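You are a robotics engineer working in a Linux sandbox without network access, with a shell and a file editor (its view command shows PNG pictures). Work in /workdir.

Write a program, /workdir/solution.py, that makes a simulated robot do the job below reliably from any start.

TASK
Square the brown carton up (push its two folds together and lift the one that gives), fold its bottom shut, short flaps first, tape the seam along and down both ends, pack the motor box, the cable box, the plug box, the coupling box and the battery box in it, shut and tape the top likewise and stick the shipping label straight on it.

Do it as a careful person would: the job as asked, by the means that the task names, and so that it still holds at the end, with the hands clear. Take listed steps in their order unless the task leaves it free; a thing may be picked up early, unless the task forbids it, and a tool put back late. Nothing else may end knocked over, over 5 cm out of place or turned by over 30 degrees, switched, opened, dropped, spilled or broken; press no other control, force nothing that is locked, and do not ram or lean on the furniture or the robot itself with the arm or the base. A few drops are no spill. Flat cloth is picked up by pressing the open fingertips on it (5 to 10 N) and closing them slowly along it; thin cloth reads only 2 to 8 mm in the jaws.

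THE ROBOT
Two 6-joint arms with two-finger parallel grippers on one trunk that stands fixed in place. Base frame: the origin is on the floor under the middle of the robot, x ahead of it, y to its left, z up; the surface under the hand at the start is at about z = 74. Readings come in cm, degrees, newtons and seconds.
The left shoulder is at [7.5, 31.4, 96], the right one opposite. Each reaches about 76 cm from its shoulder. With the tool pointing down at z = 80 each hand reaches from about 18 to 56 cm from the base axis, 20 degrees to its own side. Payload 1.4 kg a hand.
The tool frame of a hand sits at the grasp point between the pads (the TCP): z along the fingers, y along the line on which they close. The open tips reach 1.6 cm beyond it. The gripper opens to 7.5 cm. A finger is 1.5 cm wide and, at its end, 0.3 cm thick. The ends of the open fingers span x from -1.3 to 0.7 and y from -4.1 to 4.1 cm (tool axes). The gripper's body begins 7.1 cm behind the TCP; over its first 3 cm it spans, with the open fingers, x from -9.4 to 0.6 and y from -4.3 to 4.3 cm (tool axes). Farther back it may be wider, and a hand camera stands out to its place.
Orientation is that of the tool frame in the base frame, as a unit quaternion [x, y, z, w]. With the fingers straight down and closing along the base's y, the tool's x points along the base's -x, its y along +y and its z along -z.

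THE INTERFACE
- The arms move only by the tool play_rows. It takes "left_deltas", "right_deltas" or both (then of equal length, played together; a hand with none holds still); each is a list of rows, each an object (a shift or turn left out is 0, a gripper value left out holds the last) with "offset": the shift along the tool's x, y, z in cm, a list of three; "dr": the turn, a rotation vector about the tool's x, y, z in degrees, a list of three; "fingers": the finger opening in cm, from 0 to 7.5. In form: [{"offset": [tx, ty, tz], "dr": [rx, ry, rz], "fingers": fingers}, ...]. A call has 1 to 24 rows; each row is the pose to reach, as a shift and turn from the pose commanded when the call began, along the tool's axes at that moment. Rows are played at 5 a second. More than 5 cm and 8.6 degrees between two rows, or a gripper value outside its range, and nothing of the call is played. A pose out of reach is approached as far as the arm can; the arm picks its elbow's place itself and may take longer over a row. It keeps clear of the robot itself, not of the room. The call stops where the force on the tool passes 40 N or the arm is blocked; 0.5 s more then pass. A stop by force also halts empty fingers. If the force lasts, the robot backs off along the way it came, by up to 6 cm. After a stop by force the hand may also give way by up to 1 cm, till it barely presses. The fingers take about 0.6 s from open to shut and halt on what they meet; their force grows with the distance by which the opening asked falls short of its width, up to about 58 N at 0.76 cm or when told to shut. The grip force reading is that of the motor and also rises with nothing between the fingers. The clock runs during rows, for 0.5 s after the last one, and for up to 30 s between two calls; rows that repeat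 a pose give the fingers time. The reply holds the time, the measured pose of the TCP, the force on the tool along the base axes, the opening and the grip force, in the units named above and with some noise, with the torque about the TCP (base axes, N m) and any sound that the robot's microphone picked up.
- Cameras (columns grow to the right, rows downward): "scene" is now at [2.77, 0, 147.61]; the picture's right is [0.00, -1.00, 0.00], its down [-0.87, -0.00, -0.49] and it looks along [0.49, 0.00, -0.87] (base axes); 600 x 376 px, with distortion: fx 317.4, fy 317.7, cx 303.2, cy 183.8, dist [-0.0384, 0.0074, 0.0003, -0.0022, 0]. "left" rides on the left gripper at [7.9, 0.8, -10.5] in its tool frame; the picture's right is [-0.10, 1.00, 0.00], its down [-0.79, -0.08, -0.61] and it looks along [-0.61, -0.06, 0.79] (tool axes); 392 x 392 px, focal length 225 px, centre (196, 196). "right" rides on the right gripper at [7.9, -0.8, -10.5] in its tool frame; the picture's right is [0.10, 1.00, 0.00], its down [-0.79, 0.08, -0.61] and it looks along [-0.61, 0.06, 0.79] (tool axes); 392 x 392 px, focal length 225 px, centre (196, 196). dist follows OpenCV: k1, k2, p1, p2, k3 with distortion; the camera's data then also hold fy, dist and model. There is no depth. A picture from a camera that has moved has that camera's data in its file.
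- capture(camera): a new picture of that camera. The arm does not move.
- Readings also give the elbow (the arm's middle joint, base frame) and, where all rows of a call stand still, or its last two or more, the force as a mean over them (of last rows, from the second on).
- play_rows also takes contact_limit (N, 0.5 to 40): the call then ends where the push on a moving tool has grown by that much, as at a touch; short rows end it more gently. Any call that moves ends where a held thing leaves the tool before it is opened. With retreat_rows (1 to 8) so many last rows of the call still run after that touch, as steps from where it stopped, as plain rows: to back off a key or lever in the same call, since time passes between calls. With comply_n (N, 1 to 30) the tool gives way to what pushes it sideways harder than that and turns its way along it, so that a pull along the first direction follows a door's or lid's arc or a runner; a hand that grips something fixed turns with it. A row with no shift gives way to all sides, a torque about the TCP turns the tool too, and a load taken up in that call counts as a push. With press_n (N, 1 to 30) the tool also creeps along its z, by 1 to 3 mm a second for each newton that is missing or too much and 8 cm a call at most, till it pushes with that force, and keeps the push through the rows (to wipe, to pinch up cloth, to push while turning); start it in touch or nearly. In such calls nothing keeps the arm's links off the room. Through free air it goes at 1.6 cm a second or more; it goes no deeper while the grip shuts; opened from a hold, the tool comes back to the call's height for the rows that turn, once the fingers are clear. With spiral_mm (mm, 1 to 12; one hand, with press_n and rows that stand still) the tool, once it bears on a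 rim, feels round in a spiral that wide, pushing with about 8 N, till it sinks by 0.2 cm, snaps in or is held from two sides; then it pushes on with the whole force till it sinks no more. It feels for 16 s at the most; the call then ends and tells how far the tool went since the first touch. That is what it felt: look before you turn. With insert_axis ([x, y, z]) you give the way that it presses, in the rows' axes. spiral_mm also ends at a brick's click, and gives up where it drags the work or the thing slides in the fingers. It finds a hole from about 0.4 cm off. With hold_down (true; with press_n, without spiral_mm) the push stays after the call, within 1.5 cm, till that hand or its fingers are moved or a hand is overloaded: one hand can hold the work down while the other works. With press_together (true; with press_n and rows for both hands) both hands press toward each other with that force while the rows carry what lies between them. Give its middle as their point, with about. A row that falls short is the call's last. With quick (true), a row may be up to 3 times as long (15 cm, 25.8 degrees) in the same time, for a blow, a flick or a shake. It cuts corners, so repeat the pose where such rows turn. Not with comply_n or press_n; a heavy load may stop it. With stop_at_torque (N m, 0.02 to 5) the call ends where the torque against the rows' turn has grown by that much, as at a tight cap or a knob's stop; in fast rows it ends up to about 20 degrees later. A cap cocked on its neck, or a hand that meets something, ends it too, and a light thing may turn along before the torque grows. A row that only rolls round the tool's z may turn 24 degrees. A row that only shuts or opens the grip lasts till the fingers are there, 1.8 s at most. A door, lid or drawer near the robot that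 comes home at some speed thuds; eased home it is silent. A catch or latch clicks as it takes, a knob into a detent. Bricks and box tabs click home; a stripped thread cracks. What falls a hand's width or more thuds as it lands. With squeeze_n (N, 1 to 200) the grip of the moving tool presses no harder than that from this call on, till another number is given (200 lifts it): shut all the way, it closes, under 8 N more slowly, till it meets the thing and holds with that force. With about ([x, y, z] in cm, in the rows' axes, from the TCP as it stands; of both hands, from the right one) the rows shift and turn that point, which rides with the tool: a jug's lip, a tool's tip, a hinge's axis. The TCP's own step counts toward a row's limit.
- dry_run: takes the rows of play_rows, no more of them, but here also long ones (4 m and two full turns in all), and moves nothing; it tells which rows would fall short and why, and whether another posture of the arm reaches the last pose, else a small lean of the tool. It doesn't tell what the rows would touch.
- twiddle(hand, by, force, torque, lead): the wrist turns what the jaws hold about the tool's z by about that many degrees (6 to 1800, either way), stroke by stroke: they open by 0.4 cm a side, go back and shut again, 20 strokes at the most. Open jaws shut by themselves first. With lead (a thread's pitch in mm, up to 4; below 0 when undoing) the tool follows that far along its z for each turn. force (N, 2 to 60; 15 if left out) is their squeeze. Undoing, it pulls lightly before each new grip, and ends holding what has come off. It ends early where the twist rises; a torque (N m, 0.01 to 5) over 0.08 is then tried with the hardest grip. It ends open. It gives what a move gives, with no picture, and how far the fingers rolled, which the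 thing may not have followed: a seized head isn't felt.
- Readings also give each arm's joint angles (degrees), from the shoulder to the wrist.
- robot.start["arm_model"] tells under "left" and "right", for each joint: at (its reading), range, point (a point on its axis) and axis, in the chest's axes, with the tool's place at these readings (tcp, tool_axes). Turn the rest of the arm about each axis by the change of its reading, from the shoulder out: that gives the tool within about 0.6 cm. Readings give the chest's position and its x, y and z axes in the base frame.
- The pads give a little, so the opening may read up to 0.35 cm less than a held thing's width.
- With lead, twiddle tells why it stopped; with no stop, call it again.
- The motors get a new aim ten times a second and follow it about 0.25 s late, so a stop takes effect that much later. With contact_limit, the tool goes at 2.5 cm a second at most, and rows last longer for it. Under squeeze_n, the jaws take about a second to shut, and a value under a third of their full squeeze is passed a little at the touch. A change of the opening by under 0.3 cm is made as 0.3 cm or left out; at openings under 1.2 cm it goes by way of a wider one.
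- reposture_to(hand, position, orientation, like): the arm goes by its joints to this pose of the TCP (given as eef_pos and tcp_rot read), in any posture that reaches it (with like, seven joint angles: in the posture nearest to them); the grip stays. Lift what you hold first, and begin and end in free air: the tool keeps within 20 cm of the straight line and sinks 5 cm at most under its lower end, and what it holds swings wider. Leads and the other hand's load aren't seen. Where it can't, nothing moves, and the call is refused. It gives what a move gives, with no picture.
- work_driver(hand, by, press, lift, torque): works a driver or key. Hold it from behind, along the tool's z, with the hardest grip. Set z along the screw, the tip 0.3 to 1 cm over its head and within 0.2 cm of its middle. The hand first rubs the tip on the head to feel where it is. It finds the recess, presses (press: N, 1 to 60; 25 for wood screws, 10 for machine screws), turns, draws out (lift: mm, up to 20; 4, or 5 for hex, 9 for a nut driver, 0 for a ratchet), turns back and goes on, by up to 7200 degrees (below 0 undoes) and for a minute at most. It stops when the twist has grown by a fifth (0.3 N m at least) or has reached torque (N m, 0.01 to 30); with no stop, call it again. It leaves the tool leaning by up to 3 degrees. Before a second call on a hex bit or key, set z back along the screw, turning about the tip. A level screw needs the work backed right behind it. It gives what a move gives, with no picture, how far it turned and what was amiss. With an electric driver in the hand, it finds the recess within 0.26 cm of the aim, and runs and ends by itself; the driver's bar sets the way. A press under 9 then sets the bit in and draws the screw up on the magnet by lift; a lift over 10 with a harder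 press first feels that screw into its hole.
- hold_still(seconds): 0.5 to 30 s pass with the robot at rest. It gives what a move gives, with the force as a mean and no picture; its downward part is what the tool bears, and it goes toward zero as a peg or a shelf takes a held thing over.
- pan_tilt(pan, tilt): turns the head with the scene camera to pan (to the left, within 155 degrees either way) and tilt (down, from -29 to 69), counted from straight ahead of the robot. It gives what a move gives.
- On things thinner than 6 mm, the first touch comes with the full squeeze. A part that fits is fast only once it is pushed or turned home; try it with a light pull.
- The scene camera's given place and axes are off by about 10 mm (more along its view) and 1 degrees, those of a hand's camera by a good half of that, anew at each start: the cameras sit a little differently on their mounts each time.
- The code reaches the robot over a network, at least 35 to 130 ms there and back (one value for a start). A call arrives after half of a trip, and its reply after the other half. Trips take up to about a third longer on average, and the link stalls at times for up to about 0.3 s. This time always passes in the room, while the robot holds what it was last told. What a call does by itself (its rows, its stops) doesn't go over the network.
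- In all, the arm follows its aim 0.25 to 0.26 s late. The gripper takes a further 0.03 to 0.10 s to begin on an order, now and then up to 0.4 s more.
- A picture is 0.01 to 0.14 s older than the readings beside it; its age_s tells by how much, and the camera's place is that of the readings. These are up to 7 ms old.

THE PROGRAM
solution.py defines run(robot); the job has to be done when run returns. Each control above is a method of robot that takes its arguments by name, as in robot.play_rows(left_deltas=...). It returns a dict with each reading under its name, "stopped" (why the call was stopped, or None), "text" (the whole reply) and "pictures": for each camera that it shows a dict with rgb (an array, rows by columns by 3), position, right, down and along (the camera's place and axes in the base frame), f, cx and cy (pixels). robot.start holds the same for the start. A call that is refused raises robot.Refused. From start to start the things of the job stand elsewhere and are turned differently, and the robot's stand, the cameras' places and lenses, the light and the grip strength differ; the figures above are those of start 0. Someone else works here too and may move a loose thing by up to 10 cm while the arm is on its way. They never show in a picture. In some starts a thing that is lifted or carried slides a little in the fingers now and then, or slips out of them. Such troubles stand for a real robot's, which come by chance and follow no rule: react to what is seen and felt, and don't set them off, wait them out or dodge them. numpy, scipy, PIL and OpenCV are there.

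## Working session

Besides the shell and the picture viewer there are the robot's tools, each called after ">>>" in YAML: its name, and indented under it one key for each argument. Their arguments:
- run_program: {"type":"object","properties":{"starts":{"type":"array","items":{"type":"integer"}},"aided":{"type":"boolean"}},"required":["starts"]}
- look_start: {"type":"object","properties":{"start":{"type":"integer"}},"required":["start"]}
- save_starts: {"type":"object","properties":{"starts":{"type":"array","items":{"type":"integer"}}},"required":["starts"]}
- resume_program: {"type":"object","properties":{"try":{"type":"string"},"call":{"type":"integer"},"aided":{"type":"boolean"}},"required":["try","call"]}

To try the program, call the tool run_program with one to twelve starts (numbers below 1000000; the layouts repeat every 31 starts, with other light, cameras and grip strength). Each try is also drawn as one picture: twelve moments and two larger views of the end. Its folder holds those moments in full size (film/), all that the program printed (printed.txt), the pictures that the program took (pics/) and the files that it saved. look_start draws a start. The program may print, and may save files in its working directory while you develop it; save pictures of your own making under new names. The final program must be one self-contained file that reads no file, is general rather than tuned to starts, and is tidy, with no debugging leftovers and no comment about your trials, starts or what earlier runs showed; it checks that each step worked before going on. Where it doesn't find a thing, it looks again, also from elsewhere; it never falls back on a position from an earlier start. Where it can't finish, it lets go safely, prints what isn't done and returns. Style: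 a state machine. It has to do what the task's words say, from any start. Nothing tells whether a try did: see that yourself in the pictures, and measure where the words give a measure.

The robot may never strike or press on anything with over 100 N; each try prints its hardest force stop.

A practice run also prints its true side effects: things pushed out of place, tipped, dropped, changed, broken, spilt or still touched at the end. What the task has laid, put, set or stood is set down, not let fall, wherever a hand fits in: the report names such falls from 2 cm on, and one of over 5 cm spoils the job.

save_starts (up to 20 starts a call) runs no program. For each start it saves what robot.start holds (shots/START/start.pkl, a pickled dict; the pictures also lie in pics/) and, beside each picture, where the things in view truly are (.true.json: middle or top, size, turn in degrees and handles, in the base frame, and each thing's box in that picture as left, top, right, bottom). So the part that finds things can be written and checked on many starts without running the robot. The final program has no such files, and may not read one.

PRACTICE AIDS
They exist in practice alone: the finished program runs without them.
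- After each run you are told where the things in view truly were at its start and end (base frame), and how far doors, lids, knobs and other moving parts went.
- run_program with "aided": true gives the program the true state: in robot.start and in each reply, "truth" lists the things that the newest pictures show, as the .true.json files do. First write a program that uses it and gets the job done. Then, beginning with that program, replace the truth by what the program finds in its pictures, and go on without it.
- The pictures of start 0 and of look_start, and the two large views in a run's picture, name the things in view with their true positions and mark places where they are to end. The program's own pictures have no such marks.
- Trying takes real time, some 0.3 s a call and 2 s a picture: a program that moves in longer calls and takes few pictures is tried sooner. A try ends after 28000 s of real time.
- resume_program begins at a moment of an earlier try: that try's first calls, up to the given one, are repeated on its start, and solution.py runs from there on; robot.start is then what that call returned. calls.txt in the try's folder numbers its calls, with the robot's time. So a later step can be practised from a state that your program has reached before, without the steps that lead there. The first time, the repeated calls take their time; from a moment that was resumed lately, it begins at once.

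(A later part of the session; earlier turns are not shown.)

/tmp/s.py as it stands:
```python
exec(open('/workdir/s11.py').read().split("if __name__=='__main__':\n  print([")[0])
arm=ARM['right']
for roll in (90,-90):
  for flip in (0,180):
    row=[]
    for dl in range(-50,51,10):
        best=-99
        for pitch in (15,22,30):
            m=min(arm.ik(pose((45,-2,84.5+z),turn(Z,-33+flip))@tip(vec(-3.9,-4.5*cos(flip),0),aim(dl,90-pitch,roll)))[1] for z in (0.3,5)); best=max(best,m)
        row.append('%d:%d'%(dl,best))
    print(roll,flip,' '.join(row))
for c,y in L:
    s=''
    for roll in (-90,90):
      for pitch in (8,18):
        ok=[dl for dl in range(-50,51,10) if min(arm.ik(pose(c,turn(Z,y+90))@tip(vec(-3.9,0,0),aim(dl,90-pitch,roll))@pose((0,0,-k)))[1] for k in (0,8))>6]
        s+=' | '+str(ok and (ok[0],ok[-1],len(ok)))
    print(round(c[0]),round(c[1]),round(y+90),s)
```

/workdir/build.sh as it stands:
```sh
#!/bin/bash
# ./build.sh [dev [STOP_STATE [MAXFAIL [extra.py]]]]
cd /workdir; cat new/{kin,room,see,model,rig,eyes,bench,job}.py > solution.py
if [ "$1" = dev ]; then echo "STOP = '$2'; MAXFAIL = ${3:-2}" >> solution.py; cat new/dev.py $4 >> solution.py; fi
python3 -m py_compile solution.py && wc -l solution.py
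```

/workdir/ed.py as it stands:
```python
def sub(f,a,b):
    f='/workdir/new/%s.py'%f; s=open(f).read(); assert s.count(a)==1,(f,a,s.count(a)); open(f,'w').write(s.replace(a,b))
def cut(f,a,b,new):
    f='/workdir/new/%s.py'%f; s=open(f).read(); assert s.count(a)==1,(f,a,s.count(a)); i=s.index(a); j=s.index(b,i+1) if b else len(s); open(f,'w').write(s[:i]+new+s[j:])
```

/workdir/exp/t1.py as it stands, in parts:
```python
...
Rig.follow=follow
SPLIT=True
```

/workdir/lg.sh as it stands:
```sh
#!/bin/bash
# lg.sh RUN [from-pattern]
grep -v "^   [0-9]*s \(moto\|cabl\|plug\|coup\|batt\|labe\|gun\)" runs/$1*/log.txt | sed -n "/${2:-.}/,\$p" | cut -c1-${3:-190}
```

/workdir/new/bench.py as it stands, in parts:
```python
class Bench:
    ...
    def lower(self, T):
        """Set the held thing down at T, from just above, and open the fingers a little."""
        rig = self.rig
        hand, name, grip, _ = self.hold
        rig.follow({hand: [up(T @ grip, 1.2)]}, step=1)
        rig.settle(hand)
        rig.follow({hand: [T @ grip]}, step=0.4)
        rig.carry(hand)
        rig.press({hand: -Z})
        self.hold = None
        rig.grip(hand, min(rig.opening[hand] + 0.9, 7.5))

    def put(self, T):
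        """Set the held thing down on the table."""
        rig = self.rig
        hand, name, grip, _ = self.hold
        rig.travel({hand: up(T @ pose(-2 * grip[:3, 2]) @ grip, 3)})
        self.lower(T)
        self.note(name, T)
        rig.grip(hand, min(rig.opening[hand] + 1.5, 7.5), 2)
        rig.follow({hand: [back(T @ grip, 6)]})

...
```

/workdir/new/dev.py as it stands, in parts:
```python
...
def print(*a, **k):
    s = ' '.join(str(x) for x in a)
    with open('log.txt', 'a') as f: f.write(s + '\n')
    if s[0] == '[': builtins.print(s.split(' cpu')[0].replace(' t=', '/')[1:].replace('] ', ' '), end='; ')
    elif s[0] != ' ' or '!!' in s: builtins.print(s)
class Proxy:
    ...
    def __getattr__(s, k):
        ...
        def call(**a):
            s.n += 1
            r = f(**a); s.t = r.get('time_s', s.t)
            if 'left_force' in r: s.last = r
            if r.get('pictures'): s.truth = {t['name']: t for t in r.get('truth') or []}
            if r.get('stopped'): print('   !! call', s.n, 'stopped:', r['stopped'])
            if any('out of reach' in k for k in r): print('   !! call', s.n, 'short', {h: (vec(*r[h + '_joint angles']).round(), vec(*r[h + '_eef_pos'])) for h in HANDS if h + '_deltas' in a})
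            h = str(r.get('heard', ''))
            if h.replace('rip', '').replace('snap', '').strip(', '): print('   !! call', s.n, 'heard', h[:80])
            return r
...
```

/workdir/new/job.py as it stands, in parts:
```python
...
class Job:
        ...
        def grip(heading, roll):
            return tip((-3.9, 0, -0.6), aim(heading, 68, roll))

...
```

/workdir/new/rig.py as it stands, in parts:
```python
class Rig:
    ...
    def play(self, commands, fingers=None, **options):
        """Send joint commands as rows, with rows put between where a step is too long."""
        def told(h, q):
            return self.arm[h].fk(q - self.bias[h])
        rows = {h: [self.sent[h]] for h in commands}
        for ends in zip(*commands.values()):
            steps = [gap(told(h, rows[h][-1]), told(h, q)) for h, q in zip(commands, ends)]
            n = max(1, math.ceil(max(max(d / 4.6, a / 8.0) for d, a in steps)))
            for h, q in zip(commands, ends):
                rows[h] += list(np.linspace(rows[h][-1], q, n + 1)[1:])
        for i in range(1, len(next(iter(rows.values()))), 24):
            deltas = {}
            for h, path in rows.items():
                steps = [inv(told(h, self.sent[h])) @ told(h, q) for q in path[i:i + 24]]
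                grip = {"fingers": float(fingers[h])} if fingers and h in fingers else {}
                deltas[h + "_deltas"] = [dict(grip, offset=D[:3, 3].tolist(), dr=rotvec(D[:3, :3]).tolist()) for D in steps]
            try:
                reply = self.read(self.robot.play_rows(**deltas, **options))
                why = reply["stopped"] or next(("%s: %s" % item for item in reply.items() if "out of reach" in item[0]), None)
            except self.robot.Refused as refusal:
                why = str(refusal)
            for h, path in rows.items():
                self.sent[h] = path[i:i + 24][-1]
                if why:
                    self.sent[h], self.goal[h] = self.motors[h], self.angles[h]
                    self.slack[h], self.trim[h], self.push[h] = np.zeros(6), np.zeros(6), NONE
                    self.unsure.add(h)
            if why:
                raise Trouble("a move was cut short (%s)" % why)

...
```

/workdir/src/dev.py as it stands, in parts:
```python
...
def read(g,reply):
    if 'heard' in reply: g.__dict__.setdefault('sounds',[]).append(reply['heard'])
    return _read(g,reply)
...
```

View /workdir/runs/088_start38/film/11_683s.png

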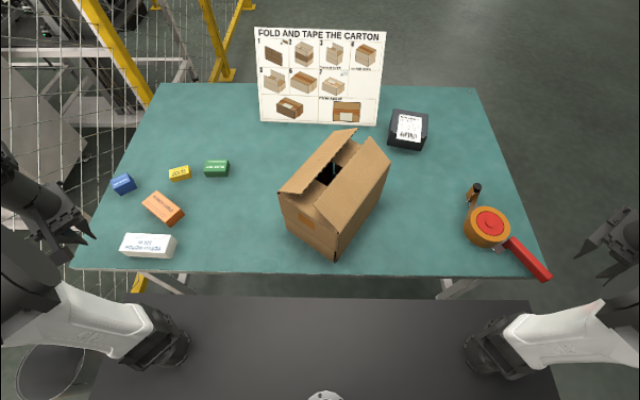

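```bash
cd /workdir; sed -i 's/^SPLIT=True/SPLIT=False/' exp/t1.py; ./build.sh dev turn_upright 1 "exp/t1.py"; cat new/eyes.py new/model.py
```

```text
1970 solution.py


class Eyes:
    """Finds the things of the job by laying their outlines on the edges in pictures."""
    CARD = "brown tape"
    HEAD_TILT = 58

    def __init__(self, rig):
        self.rig = rig
        pics = {name: Picture(pic) for name, pic in rig.robot.start["pictures"].items()}
        self.teal = {name: pic.teal for name, pic in pics.items()}
        self.seat = {h: inv(rig.now[h]) @ pics[h].T for h in HANDS}
        self.mount = {name: np.eye(4) for name in ("scene",) + HANDS}
        self.size = {name: size for name, (size, _) in BOXES.items()}
        self.table = None

    def capture(self, name):
        """A picture with its camera's true pose; one from a hand also holds the joints' readings."""
        rig = self.rig
        pic = Picture(rig.robot.capture(camera=name)["pictures"][name], self.teal[name])
        if name in HANDS:
            q = rig.arm[name].ik(pic.T @ inv(self.seat[name]))[0]
            pic.readings = q + rig.give(name, q)
            pic.hand = rig.arm[name].fk(pic.readings + rig.bias[name])
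            pic.T = pic.hand @ self.seat[name]
        pic.T = pic.T @ self.mount[name]
        return pic

    def viewpoints(self, hand, target, count, face):
        """Joint angles, as unlike as may be, at which the hand's camera looks past the fingers at a target that faces this way."""
        rig = self.rig
        Q = rig.room.random.uniform((-60, -35, 30, -30, 35, -100), (55, 60, 150, 80, 135, 100), (120000, 6))
        _, tcp, R = rig.arm[hand].frames(Q)
        line = target - tcp - R @ self.seat[hand][:3, 3]
        way = np.linalg.norm(line, axis=1)
        ahead = R @ self.seat[hand][:3, :3] @ unit((0, -0.3, 1))
        Q = Q[((ahead * line).sum(1) > cos(13) * way) & (way > 27) & (way < 46) & (line @ face < -(0.45 + 0.15 * face[2]) * way)]
        Q = Q[rig.gauge(hand, 7.5, alone=False)(Q).min((1, 2)) > 3] if len(Q) else Q
        if not len(Q):
            return []
        chosen = [Q[np.argmin(np.abs(Q - np.median(Q, 0)).sum(1))]]
        while len(chosen) < count:
            chosen.append(Q[np.argmax(np.linalg.norm((Q[:, None] - chosen) * Room.WEIGHT ** 0.5, axis=2).min(1))])
        return chosen

    def views(self, hand, target, count, face=Z):
        """Pictures of the target from the hand's camera, each from elsewhere."""
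        rig = self.rig
        ahead = self.viewpoints(hand, target, count, face)
        while ahead:
            rig.travel({hand: ahead.pop(int(np.argmin([np.abs(q - rig.goal[hand]).sum() for q in ahead])))}, {hand: 7.5})
            rig.wait(0.5)
            yield self.capture(hand)

    def calibrate(self):
        """Measure how the cameras sit and how far the joints lie from their readings, on views of the flat carton."""
        rig = self.rig
        rig.read(rig.robot.pan_tilt(pan=0, tilt=self.HEAD_TILT))
        rig.wait(0.5)
        before = self.capture("scene")
        place = self.flat_carton(before)
        if place is None:
            raise Trouble("the flat carton is not to be seen")
        pics = []
        for h in HANDS:
            pics += [(h, pic) for pic in self.views(h, vec(*place[:2], TABLE), 7)]
            rig.park(h)
        after = self.capture("scene")
        again = self.flat_carton(after)
        if again is None or np.abs(again - place).max() > 0.5:
            raise Trouble("the carton was moved while it was measured")

        def draw(x):
            points = corners(lying_blocks((*x[:3], 2)))
            bias, mount = ({h: x[i + 12 * k:i + 12 * k + 6] for k, h in enumerate(HANDS)} for i in (9, 15))
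            return ([pic.project(points, pic.T @ nudge(x[3:9])) for pic in (before, after)]
                    + [pic.project(points, rig.arm[h].fk(pic.readings + bias[h]) @ self.seat[h] @ nudge(mount[h])) for h, pic in pics])
        sights = [(pic, "brown", "table") for pic in [before, after] + [pic for _, pic in pics]]
        arm = (0.7, 0.7, 0.7, 2.5, 2.5, 3.5, 0.6, 0.6, 0.9, 0.4, 0.4, 0.3)
        x, misfits = fit(draw, sights, (*place[:3], *np.zeros(30)), (4, 4, 3, 1.2, 1.2, 2, 1.2, 1.2, 1.2) + arm * 2, (40, 40, 30, 20, 12, 8, 5, 4, 3, 3))
        if np.mean([len(m) > 50 and np.median(np.abs(m)) < 1.5 for m in misfits]) < 0.7:
            raise Trouble("the views of the carton do not agree")
        self.mount["scene"] = self.mount["scene"] @ nudge(x[3:9])
        for h, values in zip(HANDS, x[9:].reshape(2, 12)):
            rig.correct(h, values[:6])
            self.mount[h] = nudge(values[6:])
        return vec(*x[:3], 2)

    def flat_carton(self, pic):
        """Place, yaw and corner angle of the flat carton, in a picture whose camera is known only roughly."""
        for px in pic.patches("brown", 2000):
            (x, y), sides, angle = cv2.minAreaRect(pic.on_level(px, TABLE + 0.8)[:, :2].astype(np.float32))
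            if 35 < max(sides) < 48 and 22 < min(sides) < 33:
                yaw = wrap(angle + 90 * (sides[0] > sides[1]), 180)
                return vec(x - 8.5 * sin(yaw), y + 8.5 * cos(yaw), yaw, 2)
        return None

    def surroundings(self, pic):
        """Note the table's outline, and give blocks for the white board that stands at its back."""
        self.table = cv2.convexHull(pic.on_level(pic.patches("table")[0], TABLE)[:, :2].astype(np.float32))
        for px in pic.patches("white", 2500):
            p = pic.on_level(px, TABLE)
            foot = p[p[:, 0] < np.percentile(p[:, 0], 1) + 8]
            if foot[:, 0].min() > 55:
                x, (low, high) = np.percentile(foot[:, 0], 3), np.percentile(foot[:, 1], (0, 100))
                return [block(pose((x + 12, (low + high) / 2, TABLE + 15)), (24, high - low, 30))]
        return []

    def inside_table(self, p):
        return cv2.pointPolygonTest(self.table, (float(p[0]), float(p[1])), True)

    def middles(self, pic, colours, height, areas, taken=()):
        """Where on the table the patches of these colours lie whose size, in square cm, is in the given range; not in the blocks taken."""
        for px in pic.patches(colours):
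            p = pic.on_level(px.mean(0), height)
            area = len(px) * (apply(inv(pic.T), p)[2] / pic.f[0]) ** 2
            if areas[0] < area < areas[1] and self.inside_table(p) > -2 and not (taken and distances(p, taken).min() < 1):
                yield p[:2]

    def carton(self, pic, shape, guess, spread, anywhere):
        """The values of the carton's shape near the guess or, failing that, anywhere its colour is."""
        sight, reaches = (pic, self.CARD, "table white"), (20, 14, 9, 6, 4, 3, 2, 2)
        score, values = match(sight, shape, [guess], spread, reaches)
        if score < 0.6 and anywhere:
            middle = corners(shape(guess)).mean((0, 1))
            guesses = [vec(*(guess[:2] + p - middle[:2]), guess[2] + yaw, *guess[3:])
                       for p in self.middles(pic, self.CARD, middle[2], (200, 2000)) for yaw in (0, -25, 25, -50, 50)]
            score, values = match(sight, shape, [guess] + guesses, spread, reaches)
        return values if score > 0.45 else None

    def thing(self, pic, name, near=None, taken=()):
        """The pose of a box, the gun or the label: about the pose near, or else anywhere but in the blocks taken."""
        guesses = None if near is None else [(*near[:2, 3], bearing(near[:3, 0]))]
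        if name in BOXES:
            return self.box(pic, name, guesses, taken)
        return self.gun(pic, guesses) if name == "gun" else self.label(pic, guesses, taken)

    def level(self, sight, shape, height, guesses, spread, reaches):
        """How well a thing that lies level at this height fits, and its pose. Seen from a hand, the height may be a little off."""
        spread = (*spread, 0.01 if sight[0].hand is None else 0.3)
        score, values = match(sight, lambda v: shape(flat(*v)), [(*guess, height) for guess in guesses], spread, reaches)
        return (score, flat(*values)) if score and abs(values[3] - height) < 1.5 else (0, None)

    def box(self, pic, name, guesses, taken):
        """Glare may make a box look grey or brown. One that has fallen may lie on another side; then its size is noted anew."""
        size, colour = self.size[name], BOXES[name][1]
        sights = (pic, colour + " grey", "table brown"), (pic, colour + " grey brown tape", "table")

        def laid(size, *search):
            return max(((*self.level(sight, lambda T: [block(T, size)], TABLE + size[2] / 2, *search), size) for sight in sights), key=first)
        if guesses:
            score, T, _ = laid(size, guesses, (1, 1, 8), (14, 9, 6, 4, 3, 2))
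            return T if score > 0.55 else None
        middles = self.middles(pic, colour, TABLE + 0.7 * size[2], (0.25 * size[0] * size[1], 3 * size[0] * size[1]), taken)
        search = [(*p, yaw) for p in middles for yaw in range(0, 180, 30)], (2, 2, 25), (6, 5, 4, 3, 2, 2)
        best = laid(size, *search)
        if best[0] < 0.7:
            sides = [s for s in itertools.permutations(size) if s[2] < 7.5 and (s[0] > s[1]) == (size[0] > size[1])]
            best = max((laid(s, *search) for s in sides), key=lambda found: found[0] + 0.12 * (found[2] == size))
        if best[0] < 0.55:
            return None
        self.size[name] = best[2]
        return best[1]

    def gun(self, pic, guesses):
        if not guesses:
            middles = list(self.middles(pic, "red", GUN_HEIGHT + 2, (8, 70)))
            pairs = [(hub, bearing(hub - handle) - bearing(HUB - HANDLE)) for hub, handle in itertools.permutations(middles, 2)
                     if 9 < np.linalg.norm(hub - handle) < 16]
            guesses = [(*(hub - (turn(Z, yaw) @ HUB)[:2]), yaw) for hub, yaw in pairs]
        sight = (pic, "red", "table tape brown orange")
        score, values = match(sight, lambda v: red_parts(flat(*v, GUN_HEIGHT)), guesses, (1.5, 1.5, 6), (14, 9, 6, 4, 3, 2))
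        return flat(*values, GUN_HEIGHT) if score > 0.5 else None

    def label(self, pic, guesses, taken):
        guesses = guesses or [(*p, yaw) for p in self.middles(pic, "paper", LABEL_HEIGHT, (35, 130), taken) for yaw in (0, -30, 30, -60, 60)]
        score, T = self.level((pic, "paper", "not paper"), lambda T: [block(T, LABEL)], LABEL_HEIGHT, guesses, (2, 2, 20), (8, 6, 4, 3, 2, 2))
        return T if score > 0.5 else None

    def taped(self, pic, points, across):
        """Whether there is tape at all of these points: it shows less blue than the card on either side of it."""
        blue = sample(pic.tint[..., 1], pic.project(points[:, None] + np.outer((-5.5, 5.5, -1.2, 0, 1.2), across)))
        return (blue[:, :2].min(1) - blue[:, 2:].min(1)).min() > 0.12

    def held(self, hand, name, grip):
        """The tool's pose in the frame of the box or gun that it holds, which may have slid or turned between the pads."""
        pic = self.capture(hand)
        sight = (pic, "orange tape yellow", "not orange tape yellow red") if name == "gun" else (pic, BOXES[name][1] + " white", "table brown")

        def shape(values):
            T = pic.hand @ nudge(values) @ inv(grip)
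            return disc(T @ pose(HUB), 5.33, 4.8) if name == "gun" else [block(T, self.size[name])]
        guesses = [(0, 0, 0, 0, angle, 0) for angle in (0, -8, 8)]
        score, values = match(sight, shape, guesses, (0.6, 0.15, 0.4, 0.7, 5, 0.7), (30, 20, 12, 8, 5, 3, 3))
        return grip @ inv(nudge(values)) if score > 0.35 else None


# The carton's frame lies at its middle, with x along the long walls. Flaps are listed in the order of FLAPS.
FLAPS = {"right": (-Y, 8.7, 5.05), "far": (X, 12.17, 4.65), "left": (Y, 8.7, 5.05), "near": (-X, 12.17, 4.65)}
OPEN, SHUT = (0, 0, 0, 0), (90, 90, 90, 90)
MIDDLE = {"bottom up": TABLE + 13.55, "upright": TABLE + 5.25}
LID, FLOOR = 5.27, -4.45

# Size (along the fingers, across them, height) and colour, in the order of packing.
BOXES = {"motor": ((12.5, 5.2, 4.3), "white"), "cable": ((11.0, 5.5, 3.6), "orange tape"), "plug": ((7.0, 4.8, 3.2), "green"),
         "coupling": ((4.2, 5.2, 4.0), "blue"), "battery": ((3.4, 6.0, 2.6), "yellow")}
WEIGHT = {"motor": 4.6, "cable": 1.8, "plug": 0.85, "coupling": 0.75, "battery": 0.35, "gun": 4.5}

# The gun's frame: x from the handle to the nose, z along the roll's axle, which stands upright on the table.
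GUN_HEIGHT = TABLE + 2.9
HUB, HANDLE, ROLLER = vec(3.62, 1.15, 0), vec(-8.72, -1.44, 0), vec(13.9, -4.65, 0)
GUN_BALLS = np.array([(*HUB, 6.0), (9.5, -2.5, 0, 3.2), (13.5, -4.2, 0, 3.2)] + [(x, -1.44, 0, 1.8) for x in (-4, -7.5, -11, -14)])

# The label's frame: x along it, away from the end that sticks out of the feeder.
LABEL, LABEL_HEIGHT = (11.4, 7.6, 0.02), TABLE + 7.5


def carton_blocks(C, corner, upper, lower):
    """The carton's walls and flaps. corner is the angle between two walls; a flap's angle is 90 when it is shut."""
    d, n = vec(-cos(corner), sin(corner), 0), vec(sin(corner), cos(corner), 0)
    walls = ((-8.5 * d - 0.2 * Y, -Y, 24.0), (12 * X + 0.17 * n, n, 17.0), (8.5 * d + 0.2 * Y, Y, 24.0), (-12 * X - 0.17 * n, -n, 17.0))
    blocks = []
    for (middle, out, width), (_, _, hinge), angles in zip(walls, FLAPS.values(), zip(upper, lower)):
        along = vec(-out[1], out[0], 0)
        blocks.append(block(C @ pose(middle, np.array([out, along, Z]).T), (0.38, width, 2 * hinge)))
        for end, angle in zip((Z, -Z), angles):
            run, face = end * cos(angle) - out * sin(angle), out * cos(angle) + end * sin(angle)
            blocks.append(block(C @ pose(middle + end * hinge + 4.25 * run, np.array([face, along, run]).T), (0.38, width - 0.6, 8.5)))
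    return blocks


def lying(x, y, yaw, corner):
    """The frame of a carton that lies on a long wall, whose middle is at x, y; its top points along yaw."""
    return flat(x, y, yaw) @ pose((0, -8.5 * cos(corner), 0.39 + 8.5 * sin(corner)), np.column_stack([Y, Z, X]))


def lying_blocks(values):
    return carton_blocks(lying(*values), values[3], OPEN, OPEN)


def standing(values, stance):
    return flat(*values[:3], MIDDLE[stance])


def standing_blocks(values, stance):
    """values: the carton's place and yaw, its corner angle and the angles of its upper flaps."""
    return carton_blocks(standing(values, stance), values[3], values[4:], OPEN if stance == "bottom up" else SHUT)


def box_balls(size):
    a, b, h = vec(*size) / 2 - 1
    return np.array([(x, y, z, 1.3) for x in np.linspace(-a, a, 2 + int(a)) for y in (-b, b) for z in (-h, h)])


def box_pose(values, size):
    return flat(*values[:3], TABLE + size[2] / 2)


def gun_blocks(G):
    return [block(G @ pose(HUB), (10.8, 10.8, 5.8)), block(G @ pose(HANDLE), (12.6, 2.2, 3)), block(G @ pose((12, -3, 0)), (6.5, 5.5, 5.8))]


def disc(T, radius, height):
    """A disc, made of strips."""
    return [block(T @ flat(0, 0, angle, 0), (2 * radius * cos(5), 2 * radius * sin(5), height)) for angle in range(0, 180, 10)]


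def red_parts(G):
    """The gun's handle and the face of its hub."""
    return [block(G @ pose(HANDLE), (12.4, 2.05, 2.6))] + disc(G @ pose(HUB + 2.45 * Z), 3.56, 0.1)


def feeder_blocks(L):
    return [block(L @ pose((2.7, 0, -3.8)), (11, 11.5, 7.5))]
```

>>> resume_program:
  try: "088_start38"
  call: 331
  aided: true

```text
start 38: the program crashed; ended at 586 s after 0 calls; force stops 0; side effects: none; picture: runs/089_start38/film.png
truly, at the start (base frame, cm): brown carton middle [49.9, 11.3, 74.2], turned -105.0 degrees; motor box middle [30.9, 48.3, 76.1], turned 88.0 degrees; brown carton inside top [45.6, 12.5, 82.8], turned -105.0 degrees; cable box middle [42.6, 48.2, 75.8], turned -124.0 degrees; plug box middle [70.8, 36.2, 75.6], turned 92.0 degrees; coupling box middle [72.4, 18.5, 76.0], turned 102.0 degrees; battery box middle [64.1, 27.1, 75.3], turned 130.0 degrees; shipping label middle [71.2, -26.2, 81.5], turned -102.0 degrees; brown carton back bottom flap middle [36.5, -2.7, 75.2], turned to 0.0 degrees (shut 90.0, open 0.0); brown carton back wall middle [45.6, -5.1, 75.2], turned to 178.0 degrees (shut 90.0, open 0.0); brown carton front bottom flap middle [40.8, 13.7, 74.2], turned to 0.0 degrees (shut 90.0, open 0.0); brown carton left bottom flap middle [42.1, 17.0, 74.9], turned to 0.0 degrees (shut 90.0, open 0.0); brown carton back top flap middle [54.6, -7.5, 75.2], turned to 0.0 degrees (shut 90.0, open 0.0); brown carton left wall middle [50.8, 14.7, 74.9], turned to 2.0 degrees (shut 90.0, open 0.0); brown carton front top flap middle [59.0, 9.0, 74.2], turned to 0.0 degrees (shut 90.0, open 0.0); brown carton left top flap middle [59.5, 12.5, 74.9], turned to 0.0 degrees (shut 90.0, open 0.0)
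truly, at the end (base frame, cm): brown carton middle [37.9, -8.9, 87.6], turned -34.0 degrees; motor box middle [30.9, 48.3, 76.1], turned 88.0 degrees; cable box middle [42.6, 48.2, 75.8], turned -124.0 degrees; plug box middle [57.8, 35.7, 75.6], turned 92.0 degrees; coupling box middle [50.8, 63.3, 76.0], turned 127.0 degrees; battery box middle [55.6, 47.1, 75.3], turned 110.0 degrees; shipping label middle [71.2, -26.2, 81.5], turned -102.0 degrees; red tape gun middle [35.2, -47.0, 76.9], turned 32.0 degrees
truly, parts that move: brown carton back bottom flap turns from 90 (shut) to 0 (open) degrees: 0 at the start, 0 to 82.7 on the way, 47.2 at the end; brown carton back wall turns from 90 (shut) to 0 (open) degrees: 178 at the start, 45 to 178 on the way, 92.3 at the end; brown carton front bottom flap turns from 90 (shut) to 0 (open) degrees: 0 at the start, 0 to 90.3 on the way, 52 at the end; brown carton left bottom flap turns from 90 (shut) to 0 (open) degrees: 0 at the start, 0 to 154.1 on the way, 90.7 at the end; brown carton back top flap turns from 90 (shut) to 0 (open) degrees: 0 at the start, 0 to 3.3 on the way, 1 at the end; brown carton left wall turns from 90 (shut) to 0 (open) degrees: 2 at the start, 2 to 135 on the way, 87.7 at the end; brown carton front top flap turns from 90 (shut) to 0 (open) degrees: 0 at the start, -0.2 to 0.7 on the way, 0.5 at the end; brown carton left top flap turns from 90 (shut) to 0 (open) degrees: 0 at the start, 0 to 0 on the way, 0 at the end
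Traceback (most recent call last):
  File "solution.py", line 1928, in run
    job = restore(robot) if robot.t > 0 else Job(robot)
          ~~~~~~~^^^^^^^
  File "solution.py", line 1877, in restore
    return undump(best[2], robot)
                  ~~~~^^^
IndexError: tuple index out of range
```

```bash
cd /workdir; python3 - <<'E'
import re
s=open('new/dev.py').read()
s=s.replace("""            s.n += 1
            r = f(**a); s.t""","""            try: r = f(**a)
            except s._r.Refused as e:
                print('   !! after call', s.n, k, 'refused:', str(e)[:200]); raise
            s.n += 1
            s.t""")
open('new/dev.py','w').write(s)
E
./build.sh dev turn_upright 1 "exp/t1.py"; ./lg.sh 088_start38 | head -90; grep -c . runs/088_start38/calls.txt; grep -n hold_still runs/088_start38/calls.txt | tr '\n' ';' | cut -c1-1500
```

```text
1973 solution.py
[1 t=2] survey cpu1
   59s carton [ 49  13 -12   2]  q0.99
   62H cable UNSEEN q0.00
Could not find the things: the cable is not to be seen.
[90 t=149] survey cpu15
   147s carton [ 49  13 -12   2]  q0.99
   150H cabl(41 50 58)e(-2.0 1.8 -0.1 2) q0.86
[151 t=256] stage_gun cpu23
   153s carton [ 49  13 -12   2]  q0.99
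   158H gun(50 -32 8)e(1.4 1.4 0.0 3) q0.87
   175s carton [ 49  13 -12   2]  q0.99
[176 t=292] clear cpu25
   177s carton [ 49  13 -12   2]  q0.99
   182H batt(63 30 42)e(-0.8 2.9 -0.7 2) q0.93
   187 held battery [ 0.   0.2 -0.5] [-0.6  2.   1.1] q0.76
[195 t=318] clear cpu29
   197s carton [ 49  13 -12   2]  q0.99
   202H coup(72 22 14)e(-0.3 3.1 -0.5 2) q0.60
   210 held coupling - q0.33
[218 t=355] clear cpu32
   220s carton [ 49  13 -12   2]  q0.99
   225H plug(70 39 95)e(-1.1 2.9 -0.6 3) q0.83
[231 t=376] clear cpu34
   233s carton [ 49  13 -12   2]  q0.99
[234 t=381] square cpu34
   235s carton [ 49  13 -12   2]  q0.99
   250s carton UNSEEN q0.36
   251s carton [ 50  14 -13  10]  q0.96
Could not square the carton up: its corners stand at 10 degrees.
[256 t=423] square cpu37
   257s carton [ 50  14 -13  10]  q0.96
   269s carton [ 48   3 -15  89]  q0.74
[270 t=456] turn_over cpu39
   271s carton [ 48   3 -15  89]  q0.73
   282s carton [ 42   0 -91  92   0   1   2   0] e[ 0.5  1.6 -0.1] 3 tilt0 th88  q0.76
[283 t=483] bottom_short cpu41
   284s carton [ 42   0 -91  92   0   1   2   0] e[ 0.5  1.6 -0.1] 3 tilt0 th88  q0.75
[295 t=510] bottom_long cpu43
   297s carton [ 43   0 -91  92   2  92   2  92]  q0.94
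   308s carton [ 43   0 -46  93   1  92   2  79]  q0.83
   322s carton [ 43   0 -30  94   0  93   1  78]  q0.86
[331 t=580] tape_bottom cpu48
   333s carton [ 43   0 -30  93  51  94  49  78]  q0.85
   334s carton [ 43   0 -30  93  51  95  48  78]  q0.85
   336H gun(37 -46 35)e(2.0 1.0 0.0 3) q0.80
   347 held gun [ 0.2 -0.1  0. ] [-0.2  1.  -0.5] q0.89
   374s carton [ 43   0 -30  94  90  90  90  90]  q0.66
   375 taped [-7.  1.  0. -1.  1.  2.  2. -1.  2.  1.  0.]
Could not tape the bottom: the tape does not hold the whole seam.
[380 t=683] tape_bottom cpu53
377
1:1 1.5 s hold_still;6:6 9.4 s hold_still;9:9 14.8 s hold_still;12:12 19.0 s hold_still;15:15 24.3 s hold_still;18:18 27.8 s hold_still;21:21 33.3 s hold_still;25:25 42.1 s hold_still;28:28 45.5 s hold_still;33:33 59.2 s hold_still;36:36 62.8 s hold_still;40:40 70.3 s hold_still;43:43 73.9 s hold_still;46:46 77.5 s hold_still;50:50 87.3 s hold_still;53:53 90.4 s hold_still;61:61 104.8 s hold_still;65:65 113.2 s hold_still;68:68 118.0 s hold_still;71:71 124.3 s hold_still;74:74 128.3 s hold_still;78:78 135.7 s hold_still;81:81 139.7 s hold_still;85:85 147.8 s hold_still;87:87 149.2 s hold_still;91:91 155.3 s hold_still;94:94 159.7 s hold_still;97:97 165.0 s hold_still;100:100 169.4 s hold_still;104:104 177.3 s hold_still;107:107 183.1 s hold_still;110:110 187.5 s hold_still;114:114 197.4 s hold_still;119:119 210.6 s hold_still;122:122 214.4 s hold_still;126:126 223.0 s hold_still;129:129 227.2 s hold_still;132:132 230.3 s hold_still;136:136 239.6 s hold_still;139:139 243.3 s hold_still;146:146 254.7 s hold_still;148:148 256.1 s hold_still;173:173 292.0 s hold_still;192:192 318.4 s hold_still;215:215 354.8 s hold_still;228:228 375.7 s hold_still;231:231 380.9 s hold_still;244:244 409.2 s hold_still;253:253 422.6 s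 hold_still;263:263 446.1 s hold_still;267:267 455.8 s hold_still;280:280 483.4 s hold_still;289:289 504.0 s hold_still;292:292 509.8 s hold_still;325:325 576.1 s hold_still;328:328 580.3 s hold_still;377:377 683.1 s hold_still;
```

>>> resume_program:
  try: "088_start38"
  call: 328
  aided: true

```text
start 38: the program crashed; ended at 580 s after 0 calls; force stops 0; side effects: none; picture: runs/090_start38/film.png
truly, at the start (base frame, cm): brown carton middle [49.9, 11.3, 74.2], turned -105.0 degrees; motor box middle [30.9, 48.3, 76.1], turned 88.0 degrees; brown carton inside top [45.6, 12.5, 82.8], turned -105.0 degrees; cable box middle [42.6, 48.2, 75.8], turned -124.0 degrees; plug box middle [70.8, 36.2, 75.6], turned 92.0 degrees; coupling box middle [72.4, 18.5, 76.0], turned 102.0 degrees; battery box middle [64.1, 27.1, 75.3], turned 130.0 degrees; shipping label middle [71.2, -26.2, 81.5], turned -102.0 degrees; brown carton back bottom flap middle [36.5, -2.7, 75.2], turned to 0.0 degrees (shut 90.0, open 0.0); brown carton back wall middle [45.6, -5.1, 75.2], turned to 178.0 degrees (shut 90.0, open 0.0); brown carton front bottom flap middle [40.8, 13.7, 74.2], turned to 0.0 degrees (shut 90.0, open 0.0); brown carton left bottom flap middle [42.1, 17.0, 74.9], turned to 0.0 degrees (shut 90.0, open 0.0); brown carton back top flap middle [54.6, -7.5, 75.2], turned to 0.0 degrees (shut 90.0, open 0.0); brown carton left wall middle [50.8, 14.7, 74.9], turned to 2.0 degrees (shut 90.0, open 0.0); brown carton front top flap middle [59.0, 9.0, 74.2], turned to 0.0 degrees (shut 90.0, open 0.0); brown carton left top flap middle [59.5, 12.5, 74.9], turned to 0.0 degrees (shut 90.0, open 0.0)
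truly, at the end (base frame, cm): brown carton middle [37.9, -8.9, 87.6], turned -34.0 degrees; motor box middle [30.9, 48.3, 76.1], turned 88.0 degrees; cable box middle [42.6, 48.2, 75.8], turned -124.0 degrees; plug box middle [57.8, 35.7, 75.6], turned 92.0 degrees; coupling box middle [50.8, 63.3, 76.0], turned 127.0 degrees; battery box middle [55.6, 47.1, 75.3], turned 110.0 degrees; shipping label middle [71.2, -26.2, 81.5], turned -102.0 degrees; brown carton back bottom flap middle [46.3, 2.6, 95.6], turned to 47.2 degrees (shut 90.0, open 0.0); brown carton front bottom flap middle [39.8, -6.0, 95.4], turned to 52.0 degrees (shut 90.0, open 0.0); brown carton left bottom flap middle [36.3, 2.4, 92.3], turned to 90.7 degrees (shut 90.0, open 0.0); brown carton back wall middle [48.0, 5.2, 87.6], turned to 92.3 degrees (shut 90.0, open 0.0); brown carton right bottom flap middle [49.6, -6.0, 92.1], turned to 93.5 degrees (shut 90.0, open 0.0); brown carton left wall middle [32.8, 4.9, 87.6], turned to 87.7 degrees (shut 90.0, open 0.0); brown carton front top flap middle [37.9, -8.8, 78.3], turned to 0.5 degrees (shut 90.0, open 0.0); brown carton back top flap middle [48.0, 5.2, 78.3], turned to 1.0 degrees (shut 90.0, open 0.0); brown carton left top flap middle [32.8, 4.9, 78.7], turned to 0.0 degrees (shut 90.0, open 0.0)
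truly, parts that move: brown carton back bottom flap turns from 90 (shut) to 0 (open) degrees: 0 at the start, 0 to 82.7 on the way, 47.2 at the end; brown carton back wall turns from 90 (shut) to 0 (open) degrees: 178 at the start, 45 to 178 on the way, 92.3 at the end; brown carton front bottom flap turns from 90 (shut) to 0 (open) degrees: 0 at the start, 0 to 90.3 on the way, 52 at the end; brown carton left bottom flap turns from 90 (shut) to 0 (open) degrees: 0 at the start, 0 to 154.1 on the way, 90.7 at the end; brown carton back top flap turns from 90 (shut) to 0 (open) degrees: 0 at the start, 0 to 3.3 on the way, 1 at the end; brown carton left wall turns from 90 (shut) to 0 (open) degrees: 2 at the start, 2 to 135 on the way, 87.7 at the end; brown carton front top flap turns from 90 (shut) to 0 (open) degrees: 0 at the start, -0.2 to 0.7 on the way, 0.5 at the end; brown carton left top flap turns from 90 (shut) to 0 (open) degrees: 0 at the start, 0 to 0 on the way, 0 at the end
Traceback (most recent call last):
  File "solution.py", line 1931, in run
    job = restore(robot) if robot.t > 0 else Job(robot)
          ~~~~~~~^^^^^^^
  File "solution.py", line 1874, in restore
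    try: k, n, data = pickle.load(f)
         ^^^^^^^^^^
ValueError: not enough values to unpack (expected 3, got 2)
```

```bash
cd /workdir; rm runs/089_start38/log3.pkl runs/090_start38/log3.pkl 2>/dev/null; sed -n 1,90p runs/088_start38/calls.txt | awk '{printf "%s:%s:%s ", $1,$2,substr($4,1,4)}'; echo; ls runs/088_start38/pics | grep png | head -40 | tr '\n' ' '; cat new/see.py
```

```text
1:1.5:hold 2:5.6:play 3:6.4:repo 4:7.2:repo 5:8.3:pan_ 6:9.4:hold 7:9.4:capt 8:13.7:play 9:14.8:hold 10:14.8:capt 11:18.0:play 12:19.0:hold 13:19.1:capt 14:23.2:play 15:24.3:hold 16:24.4:capt 17:26.8:play 18:27.8:hold 19:27.9:capt 20:32.2:play 21:33.3:hold 22:33.3:capt 23:39.0:play 24:41.0:play 25:42.1:hold 26:42.1:capt 27:44.5:play 28:45.5:hold 29:45.5:capt 30:51.2:play 31:53.1:play 32:58.1:play 33:59.2:hold 34:59.2:capt 35:61.7:play 36:62.8:hold 37:62.8:capt 38:68.5:play 39:69.2:play 40:70.3:hold 41:70.3:capt 42:72.8:play 43:73.9:hold 44:73.9:capt 45:76.5:play 46:77.5:hold 47:77.6:capt 48:83.3:play 49:86.3:play 50:87.3:hold 51:87.4:capt 52:89.3:play 53:90.4:hold 54:90.4:capt 55:94.4:play 56:94.4:capt 57:97.0:capt 58:98.6:play 59:98.7:capt 60:103.7:play 61:104.8:hold 62:104.8:capt 63:110.8:play 64:112.2:play 65:113.2:hold 66:113.3:capt 67:117.0:play 68:118.0:hold 69:118.0:capt 70:123.2:play 71:124.3:hold 72:124.3:capt 73:127.2:play 74:128.3:hold 75:128.3:capt 76:133.9:play 77:134.7:play 78:135.7:hold 79:135.8:capt 80:138.6:play 81:139.7:hold 82:139.8:capt 83:145.4:play 84:146.7:play 85:147.8:hold 86:147.8:capt 87:149.2:hold 88:152.4:play 89:153.2:repo 90:154.3:pan_ 
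000_left.png 000_right.png 000_scene.png 008_scene.png 012_left.png 015_left.png 019_left.png 022_left.png 026_left.png 031_left.png 035_left.png 042_right.png 045_right.png 050_right.png 054_right.png 057_right.png 062_right.png 066_right.png 069_scene.png 070_scene.png 072_scene.png 076_left.png 081_left.png 085_left.png 089_left.png 092_left.png 097_left.png 100_left.png 105_left.png 112_scene.png 115_left.png 119_left.png 122_left.png 127_left.png 130_left.png 134_left.png 139_left.png 145_right.png 148_right.png 153_right.png 

CORNERS = np.array([(x, y, z) for x in (-1, 1) for y in (-1, 1) for z in (-1, 1)], float)
COLOURS = {  # log red/green and log blue/green, less those of the table
    "table": [(0, 0)], "grey": [(0.34, 0)], "brown": [(0.52, -0.3)], "tape": [(0.7, -0.62)],
    "orange": [(0.9, -0.75), (0.9, -1.1)], "yellow": [(0.42, -0.8), (0.5, -1.3)],
    "green": [(-0.2, -0.32), (0.02, -0.24)], "blue": [(-0.2, 0.5), (0.05, 0.33)], "red": [(1.15, -0.08)]}


def corners(blocks):
    """The eight corners of each block."""
    T = np.array([T for T, _ in blocks])
    return np.einsum("bij,bkj->bki", T[:, :3, :3], CORNERS * np.array([half for _, half in blocks])[:, None]) + T[:, None, :3, 3]


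def sample(image, px):
    px = np.asarray(px, np.float32)
    return cv2.remap(image, px.reshape(len(px), -1, 2), None, cv2.INTER_LINEAR).reshape(px.shape[:-1] + image.shape[2:])


def between(px, ends, t):
    """Points part of the way between pairs of projected corners."""
    px = px.reshape(-1, 2)
    return px[ends[:, 0]] * (1 - t[:, None]) + px[ends[:, 1]] * t[:, None]


def commonest_teal(tints):
    """The least red of the colours that are common among these."""
    counts, reds, blues = np.histogram2d(*tints.T, bins=60, range=((-0.9, 0.3), (-0.6, 0.6)))
    counts = cv2.GaussianBlur(counts, (0, 0), 1)
    i, j = np.argwhere((counts == cv2.dilate(counts, np.ones((7, 7)))) & (counts > 0.12 * counts.max()))[0]
    return vec(reds[i], blues[j]) + 0.01


class Picture:
    """A picture without its lens's distortion, its pixels sorted by colour, and the camera's pose T."""

    def __init__(self, pic, teal=None):
        """teal is the table's colour as this camera shows it; if it is not given, the table must fill much of the picture."""
        u, _, vt = np.linalg.svd(np.column_stack([pic["right"], pic["down"], pic["along"]]))
        self.T, self.hand = pose(pic["position"], u @ vt), None
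        self.f = vec(pic["f"], pic.get("fy", pic["f"]))
        self.c = vec(pic["cx"], pic["cy"]) - 0.5
        K = np.array([[self.f[0], 0, self.c[0]], [0, self.f[1], self.c[1]], [0, 0, 1]])
        self.rgb = cv2.undistort(np.ascontiguousarray(pic["rgb"]), K, np.array(pic.get("dist", np.zeros(5)), float))
        smooth = cv2.GaussianBlur(self.rgb.astype(np.float32), (0, 0), 0.6) + 4
        tint = np.log(smooth[..., ::2] / smooth[..., 1:2])
        table = (np.abs(tint - (commonest_teal(tint[smooth[..., 1] > 50]) if teal is None else teal[:2])).max(-1) < 0.08) & (smooth[..., 1] > 50)
        self.teal = np.median(np.dstack([tint, smooth[..., 1]])[table], 0) if teal is None or table.mean() > 0.05 else teal
        self.tint, self.light = tint - self.teal[:2], smooth[..., 1] / self.teal[2]
        self.look = np.dstack([self.tint, 0.15 * np.minimum(self.light, 1.8)])
        unlike = np.array([np.min([((self.tint - np.float32(t)) ** 2).sum(-1) for t in tints], 0) for tints in COLOURS.values()])
        for d, nearest in zip(unlike, unlike == unlike.min(0)):  # a thin fringe of mixed colour goes to what lies beside it
            d += 10 - 10 * cv2.dilate(cv2.erode(nearest.astype(np.uint8), np.ones((3, 3))), np.ones((7, 7)))
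        lit = smooth.max(-1) > 0.17 * self.teal[2]
        self.colour = {name: nearest & lit for name, nearest in zip(COLOURS, unlike == unlike.min(0))}
        self.colour["white"] = self.colour["grey"] & (self.light > 0.85)
        self.colour["dark"] = self.colour["grey"] & (self.light < 0.7) | ~lit
        self.colour["paper"] = self.colour["white"] & (self.light > 0.7 * cv2.dilate(self.light, np.ones((41, 41))))
        self.masks = {}

    def mask(self, colours):
        """The pixels of any of these colours; with "not" before them, all others."""
        if colours not in self.masks:
            names = colours.split()
            self.masks[colours] = (np.any([self.colour[name] for name in names if name != "not"], 0) != ("not" in names)).astype(np.float32)
        return self.masks[colours]

    def patches(self, colours, least=12):
        """The pixels of each patch of these colours, the largest first."""
        mask = cv2.morphologyEx(self.mask(colours).astype(np.uint8), cv2.MORPH_OPEN, np.ones((2, 2), np.uint8), anchor=(0, 0))
        _, labels, stats, _ = cv2.connectedComponentsWithStats(cv2.morphologyEx(mask, cv2.MORPH_CLOSE, np.ones((3, 3), np.uint8)))
        return [np.argwhere(labels == i)[:, ::-1] for i in 1 + np.argsort(-stats[1:, 4])[:16] if stats[i, 4] >= least]

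    def project(self, p, T=None):
        """Pixels of points; NaN for those that are not before the camera."""
        q = apply(inv(self.T if T is None else T), p)
        return q[..., :2] / np.where(q[..., 2:] > 1, q[..., 2:], np.nan) * self.f + self.c

    def on_level(self, px, z):
        xy = (np.asarray(px, float) - self.c) / self.f
        d = np.concatenate([xy, np.ones(xy.shape[:-1] + (1,))], -1) @ self.T[:3, :3].T
        return self.T[:3, 3] + d * ((z - self.T[2, 3]) / d[..., 2:])

    def outline(self, px, spacing=2.5):
        """Points on the outline of projected blocks: the two corners that each lies between, how far along, and its normal."""
        ends, lines = [], []
        for b in np.flatnonzero(np.isfinite(px).all((1, 2))):
            hull = 8 * b + cv2.convexHull(px[b].astype(np.float32), returnPoints=False).ravel()
            ends.append(np.column_stack([hull, np.roll(hull, -1)]))
        if not ends:
            return np.zeros((0, 2), int), np.zeros(0), np.zeros((0, 2))
        starts = np.cumsum([0] + [len(e) for e in ends[:-1]])
        ends, px = np.vstack(ends), px.reshape(-1, 2)
        a, d = px[ends[:, 0]], px[ends[:, 1]] - px[ends[:, 0]]
        length = np.linalg.norm(d, axis=1)
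        normal = d[:, ::-1] * (1, -1) / (length[:, None] + 1e-9)
        count = np.minimum(length / spacing + 0.4, 200).astype(int)
        i = np.repeat(np.arange(len(ends)), count)
        t = (np.arange(len(i)) - (np.cumsum(count) - count)[i] + 0.5) / count[i]
        at = a[i] + d[i] * t[:, None]
        outside = np.maximum.reduceat((at + 0.3 * normal[i]) @ normal.T - (a * normal).sum(1), starts, 1).min(1) > 0
        keep = outside & (at > 3).all(1) & (at < vec(*self.rgb.shape[1::-1]) - 4).all(1)
        return ends[i[keep]], t[keep], normal[i[keep]]

    def edges(self, px, colours, ground, reach):
        """Look across the outline, up to reach pixels either way, for where the colours give way to those of the ground.

        Gives the outline's points for which such an edge is seen, and how far along its normal each edge lies."""
        ends, t, normal = self.outline(px)
        if not len(t):
            return ends, t, normal, t
        at = between(px, ends, t)
        steps = np.arange(-reach - 3, reach + 3.1, 0.5)
        line = at[:, None] + normal[:, None] * steps[:, None]
        own, other = (sample(self.mask(c), line) for c in (colours, ground))
        total = np.cumsum(own - other, 1)
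        best = 6 + np.argmax((total - 0.002 * np.abs(steps))[:, 6:-6], 1)
        rows, near = np.arange(len(t))[:, None], best[:, None] + np.arange(-5, 7)
        seen = (own[rows, near[:, :5]].mean(1) > 0.6) & (other[rows, near[:, -3:]].mean(1) > 0.5)
        tint = sample(self.look, line[rows, near])
        inner, outer = tint[:, :2].mean(1, keepdims=True), tint[:, -2:].mean(1, keepdims=True)
        share = ((tint - outer) * (inner - outer)).sum(-1) / (((inner - outer) ** 2).sum(-1) + 1e-6)
        shift = steps[near[:, 0]] - 0.25 + 0.5 * share.clip(0, 1).sum(1)
        return ends[seen], t[seen], normal[seen], ((at * normal).sum(1) + shift)[seen]


def misfit(px, edges):
    """By how many pixels the projected blocks' outline misses each edge."""
    ends, t, normal, level = edges
    return np.nan_to_num((between(px, ends, t) * normal).sum(1) - level)


def fit(draw, sights, guess, spread, reaches):
    """The values for which outlines lie best on the edges seen, and the misfits in each sight.

    draw(values) gives projected blocks for each sight, which is a picture, the thing's colours and the ground's.
    The values keep to the guess within about their spread where the pictures don't tell."""
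    guess, spread = vec(*guess), vec(*spread)
    x = guess
    for reach in reaches:
        edges = [pic.edges(px, colours, ground, reach) for px, (pic, colours, ground) in zip(draw(x), sights)]

        def errors(x):
            return np.concatenate([misfit(px, e) for px, e in zip(draw(x), edges)])
        r = errors(x)
        J = np.column_stack([(errors(x + d) - r) * 1e3 for d in np.diag(spread) * 1e-3])
        step = np.zeros(len(x))
        for scale in (0.5, 0.3, 0.2):
            w = 1 / (1 + ((r + J @ step) / max(scale * reach, 0.5)) ** 2) / max(1, reach / 3) ** 2
            step = -np.linalg.solve(J.T * w @ J + np.eye(len(x)), J.T * w @ r + (x - guess) / spread)
        x = x + step * spread
    return x, [misfit(px, e) for px, e in zip(draw(x), edges)]


def agreement(sight, px):
    """The share of the blocks' outline, as far as nothing hides it, along which the picture shows an edge."""
    pic, colours, ground = sight
    ends, t, normal = pic.outline(px)
    if len(t) < 8:
        return 0.0
    beside = between(px, ends, t) + 2 * normal
    open_to_view = (sample(pic.mask(colours) + pic.mask(ground), beside) > 0.5).sum()
    size = np.ptp(between(px, ends, t), axis=0).max()
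    misses = misfit(px, pic.edges(px, colours, ground, 3)) / min(0.9 + size / 120, 2.5)
    return np.exp(-misses ** 2).sum() / max(open_to_view, 0.5 * len(t))


def match(sight, shape, guesses, spread, reaches):
    """How well shape(values) fits the picture at best, from any of the guesses, and those values."""
    def draw(values):
        return [sight[0].project(corners(shape(values)))]
    best = (0.0, None)
    for guess in guesses:
        values = fit(draw, [sight], guess, spread, reaches)[0]
        best = max(best, (agreement(sight, draw(values)[0]), values), key=first)
    return best
```

```bash
cd /workdir; python3 - <<'E'
from ed import *
sub('rig','{"fingers": float(fingers[h])}','{"fingers": float(min(fingers[h], 7.5))}')
sub('bench','rig.grip(hand, min(rig.opening[hand] + 0.9, 7.5))','rig.grip(hand, rig.opening[hand] + 0.9)')
sub('bench','rig.grip(hand, min(rig.opening[hand] + 1.5, 7.5), 2)','rig.grip(hand, rig.opening[hand] + 1.5, 2)')
E
./build.sh dev turn_upright 1 "exp/t1.py"
```

```text
1973 solution.py
```

>>> resume_program:
  try: "088_start38"
  call: 328
  aided: true

```text
start 38: the program ran to its end; ended at 693 s after 67 calls; force stops 0; side effects: none; picture: runs/091_start38/film.png
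truly, at the start (base frame, cm): brown carton middle [49.9, 11.3, 74.2], turned -105.0 degrees; motor box middle [30.9, 48.3, 76.1], turned 88.0 degrees; brown carton inside top [45.6, 12.5, 82.8], turned -105.0 degrees; cable box middle [42.6, 48.2, 75.8], turned -124.0 degrees; plug box middle [70.8, 36.2, 75.6], turned 92.0 degrees; coupling box middle [72.4, 18.5, 76.0], turned 102.0 degrees; battery box middle [64.1, 27.1, 75.3], turned 130.0 degrees; shipping label middle [71.2, -26.2, 81.5], turned -102.0 degrees; brown carton back bottom flap middle [36.5, -2.7, 75.2], turned to 0.0 degrees (shut 90.0, open 0.0); brown carton back wall middle [45.6, -5.1, 75.2], turned to 178.0 degrees (shut 90.0, open 0.0); brown carton front bottom flap middle [40.8, 13.7, 74.2], turned to 0.0 degrees (shut 90.0, open 0.0); brown carton left bottom flap middle [42.1, 17.0, 74.9], turned to 0.0 degrees (shut 90.0, open 0.0); brown carton back top flap middle [54.6, -7.5, 75.2], turned to 0.0 degrees (shut 90.0, open 0.0); brown carton left wall middle [50.8, 14.7, 74.9], turned to 2.0 degrees (shut 90.0, open 0.0); brown carton front top flap middle [59.0, 9.0, 74.2], turned to 0.0 degrees (shut 90.0, open 0.0); brown carton left top flap middle [59.5, 12.5, 74.9], turned to 0.0 degrees (shut 90.0, open 0.0)
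truly, at the end (base frame, cm): brown carton middle [37.8, -9.0, 87.6], turned -34.0 degrees; motor box middle [30.9, 48.3, 76.1], turned 88.0 degrees; brown carton inside top [42.6, -1.7, 92.1], turned -34.0 degrees; cable box middle [42.6, 48.2, 75.8], turned -124.0 degrees; plug box middle [57.8, 35.7, 75.6], turned 92.0 degrees; coupling box middle [50.8, 63.3, 76.0], turned 127.0 degrees; battery box middle [55.6, 47.1, 75.3], turned 110.0 degrees; shipping label middle [71.2, -26.2, 81.5], turned -102.0 degrees; red tape gun middle [35.1, -47.3, 76.9], turned 31.0 degrees
truly, parts that move: brown carton back bottom flap turns from 90 (shut) to 0 (open) degrees: 0 at the start, 0 to 90.4 on the way, 90.3 at the end; brown carton back wall turns from 90 (shut) to 0 (open) degrees: 178 at the start, 92.3 to 178 on the way, 92.3 at the end; brown carton front bottom flap turns from 90 (shut) to 0 (open) degrees: 0 at the start, 0 to 90.3 on the way, 90.3 at the end; brown carton left bottom flap turns from 90 (shut) to 0 (open) degrees: 0 at the start, 0 to 90.8 on the way, 90.8 at the end; brown carton back top flap turns from 90 (shut) to 0 (open) degrees: 0 at the start, 0 to 1 on the way, 0.8 at the end; brown carton left wall turns from 90 (shut) to 0 (open) degrees: 2 at the start, 2 to 87.7 on the way, 87.7 at the end; brown carton front top flap turns from 90 (shut) to 0 (open) degrees: 0 at the start, 0 to 1.3 on the way, 1.3 at the end; brown carton left top flap turns from 90 (shut) to 0 (open) degrees: 0 at the start, 0 to 0 on the way, 0 at the end
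332/581 tape_bottom; Could not tape the bottom: the tape does not hold the whole seam.
398/694 tape_bottom;
```

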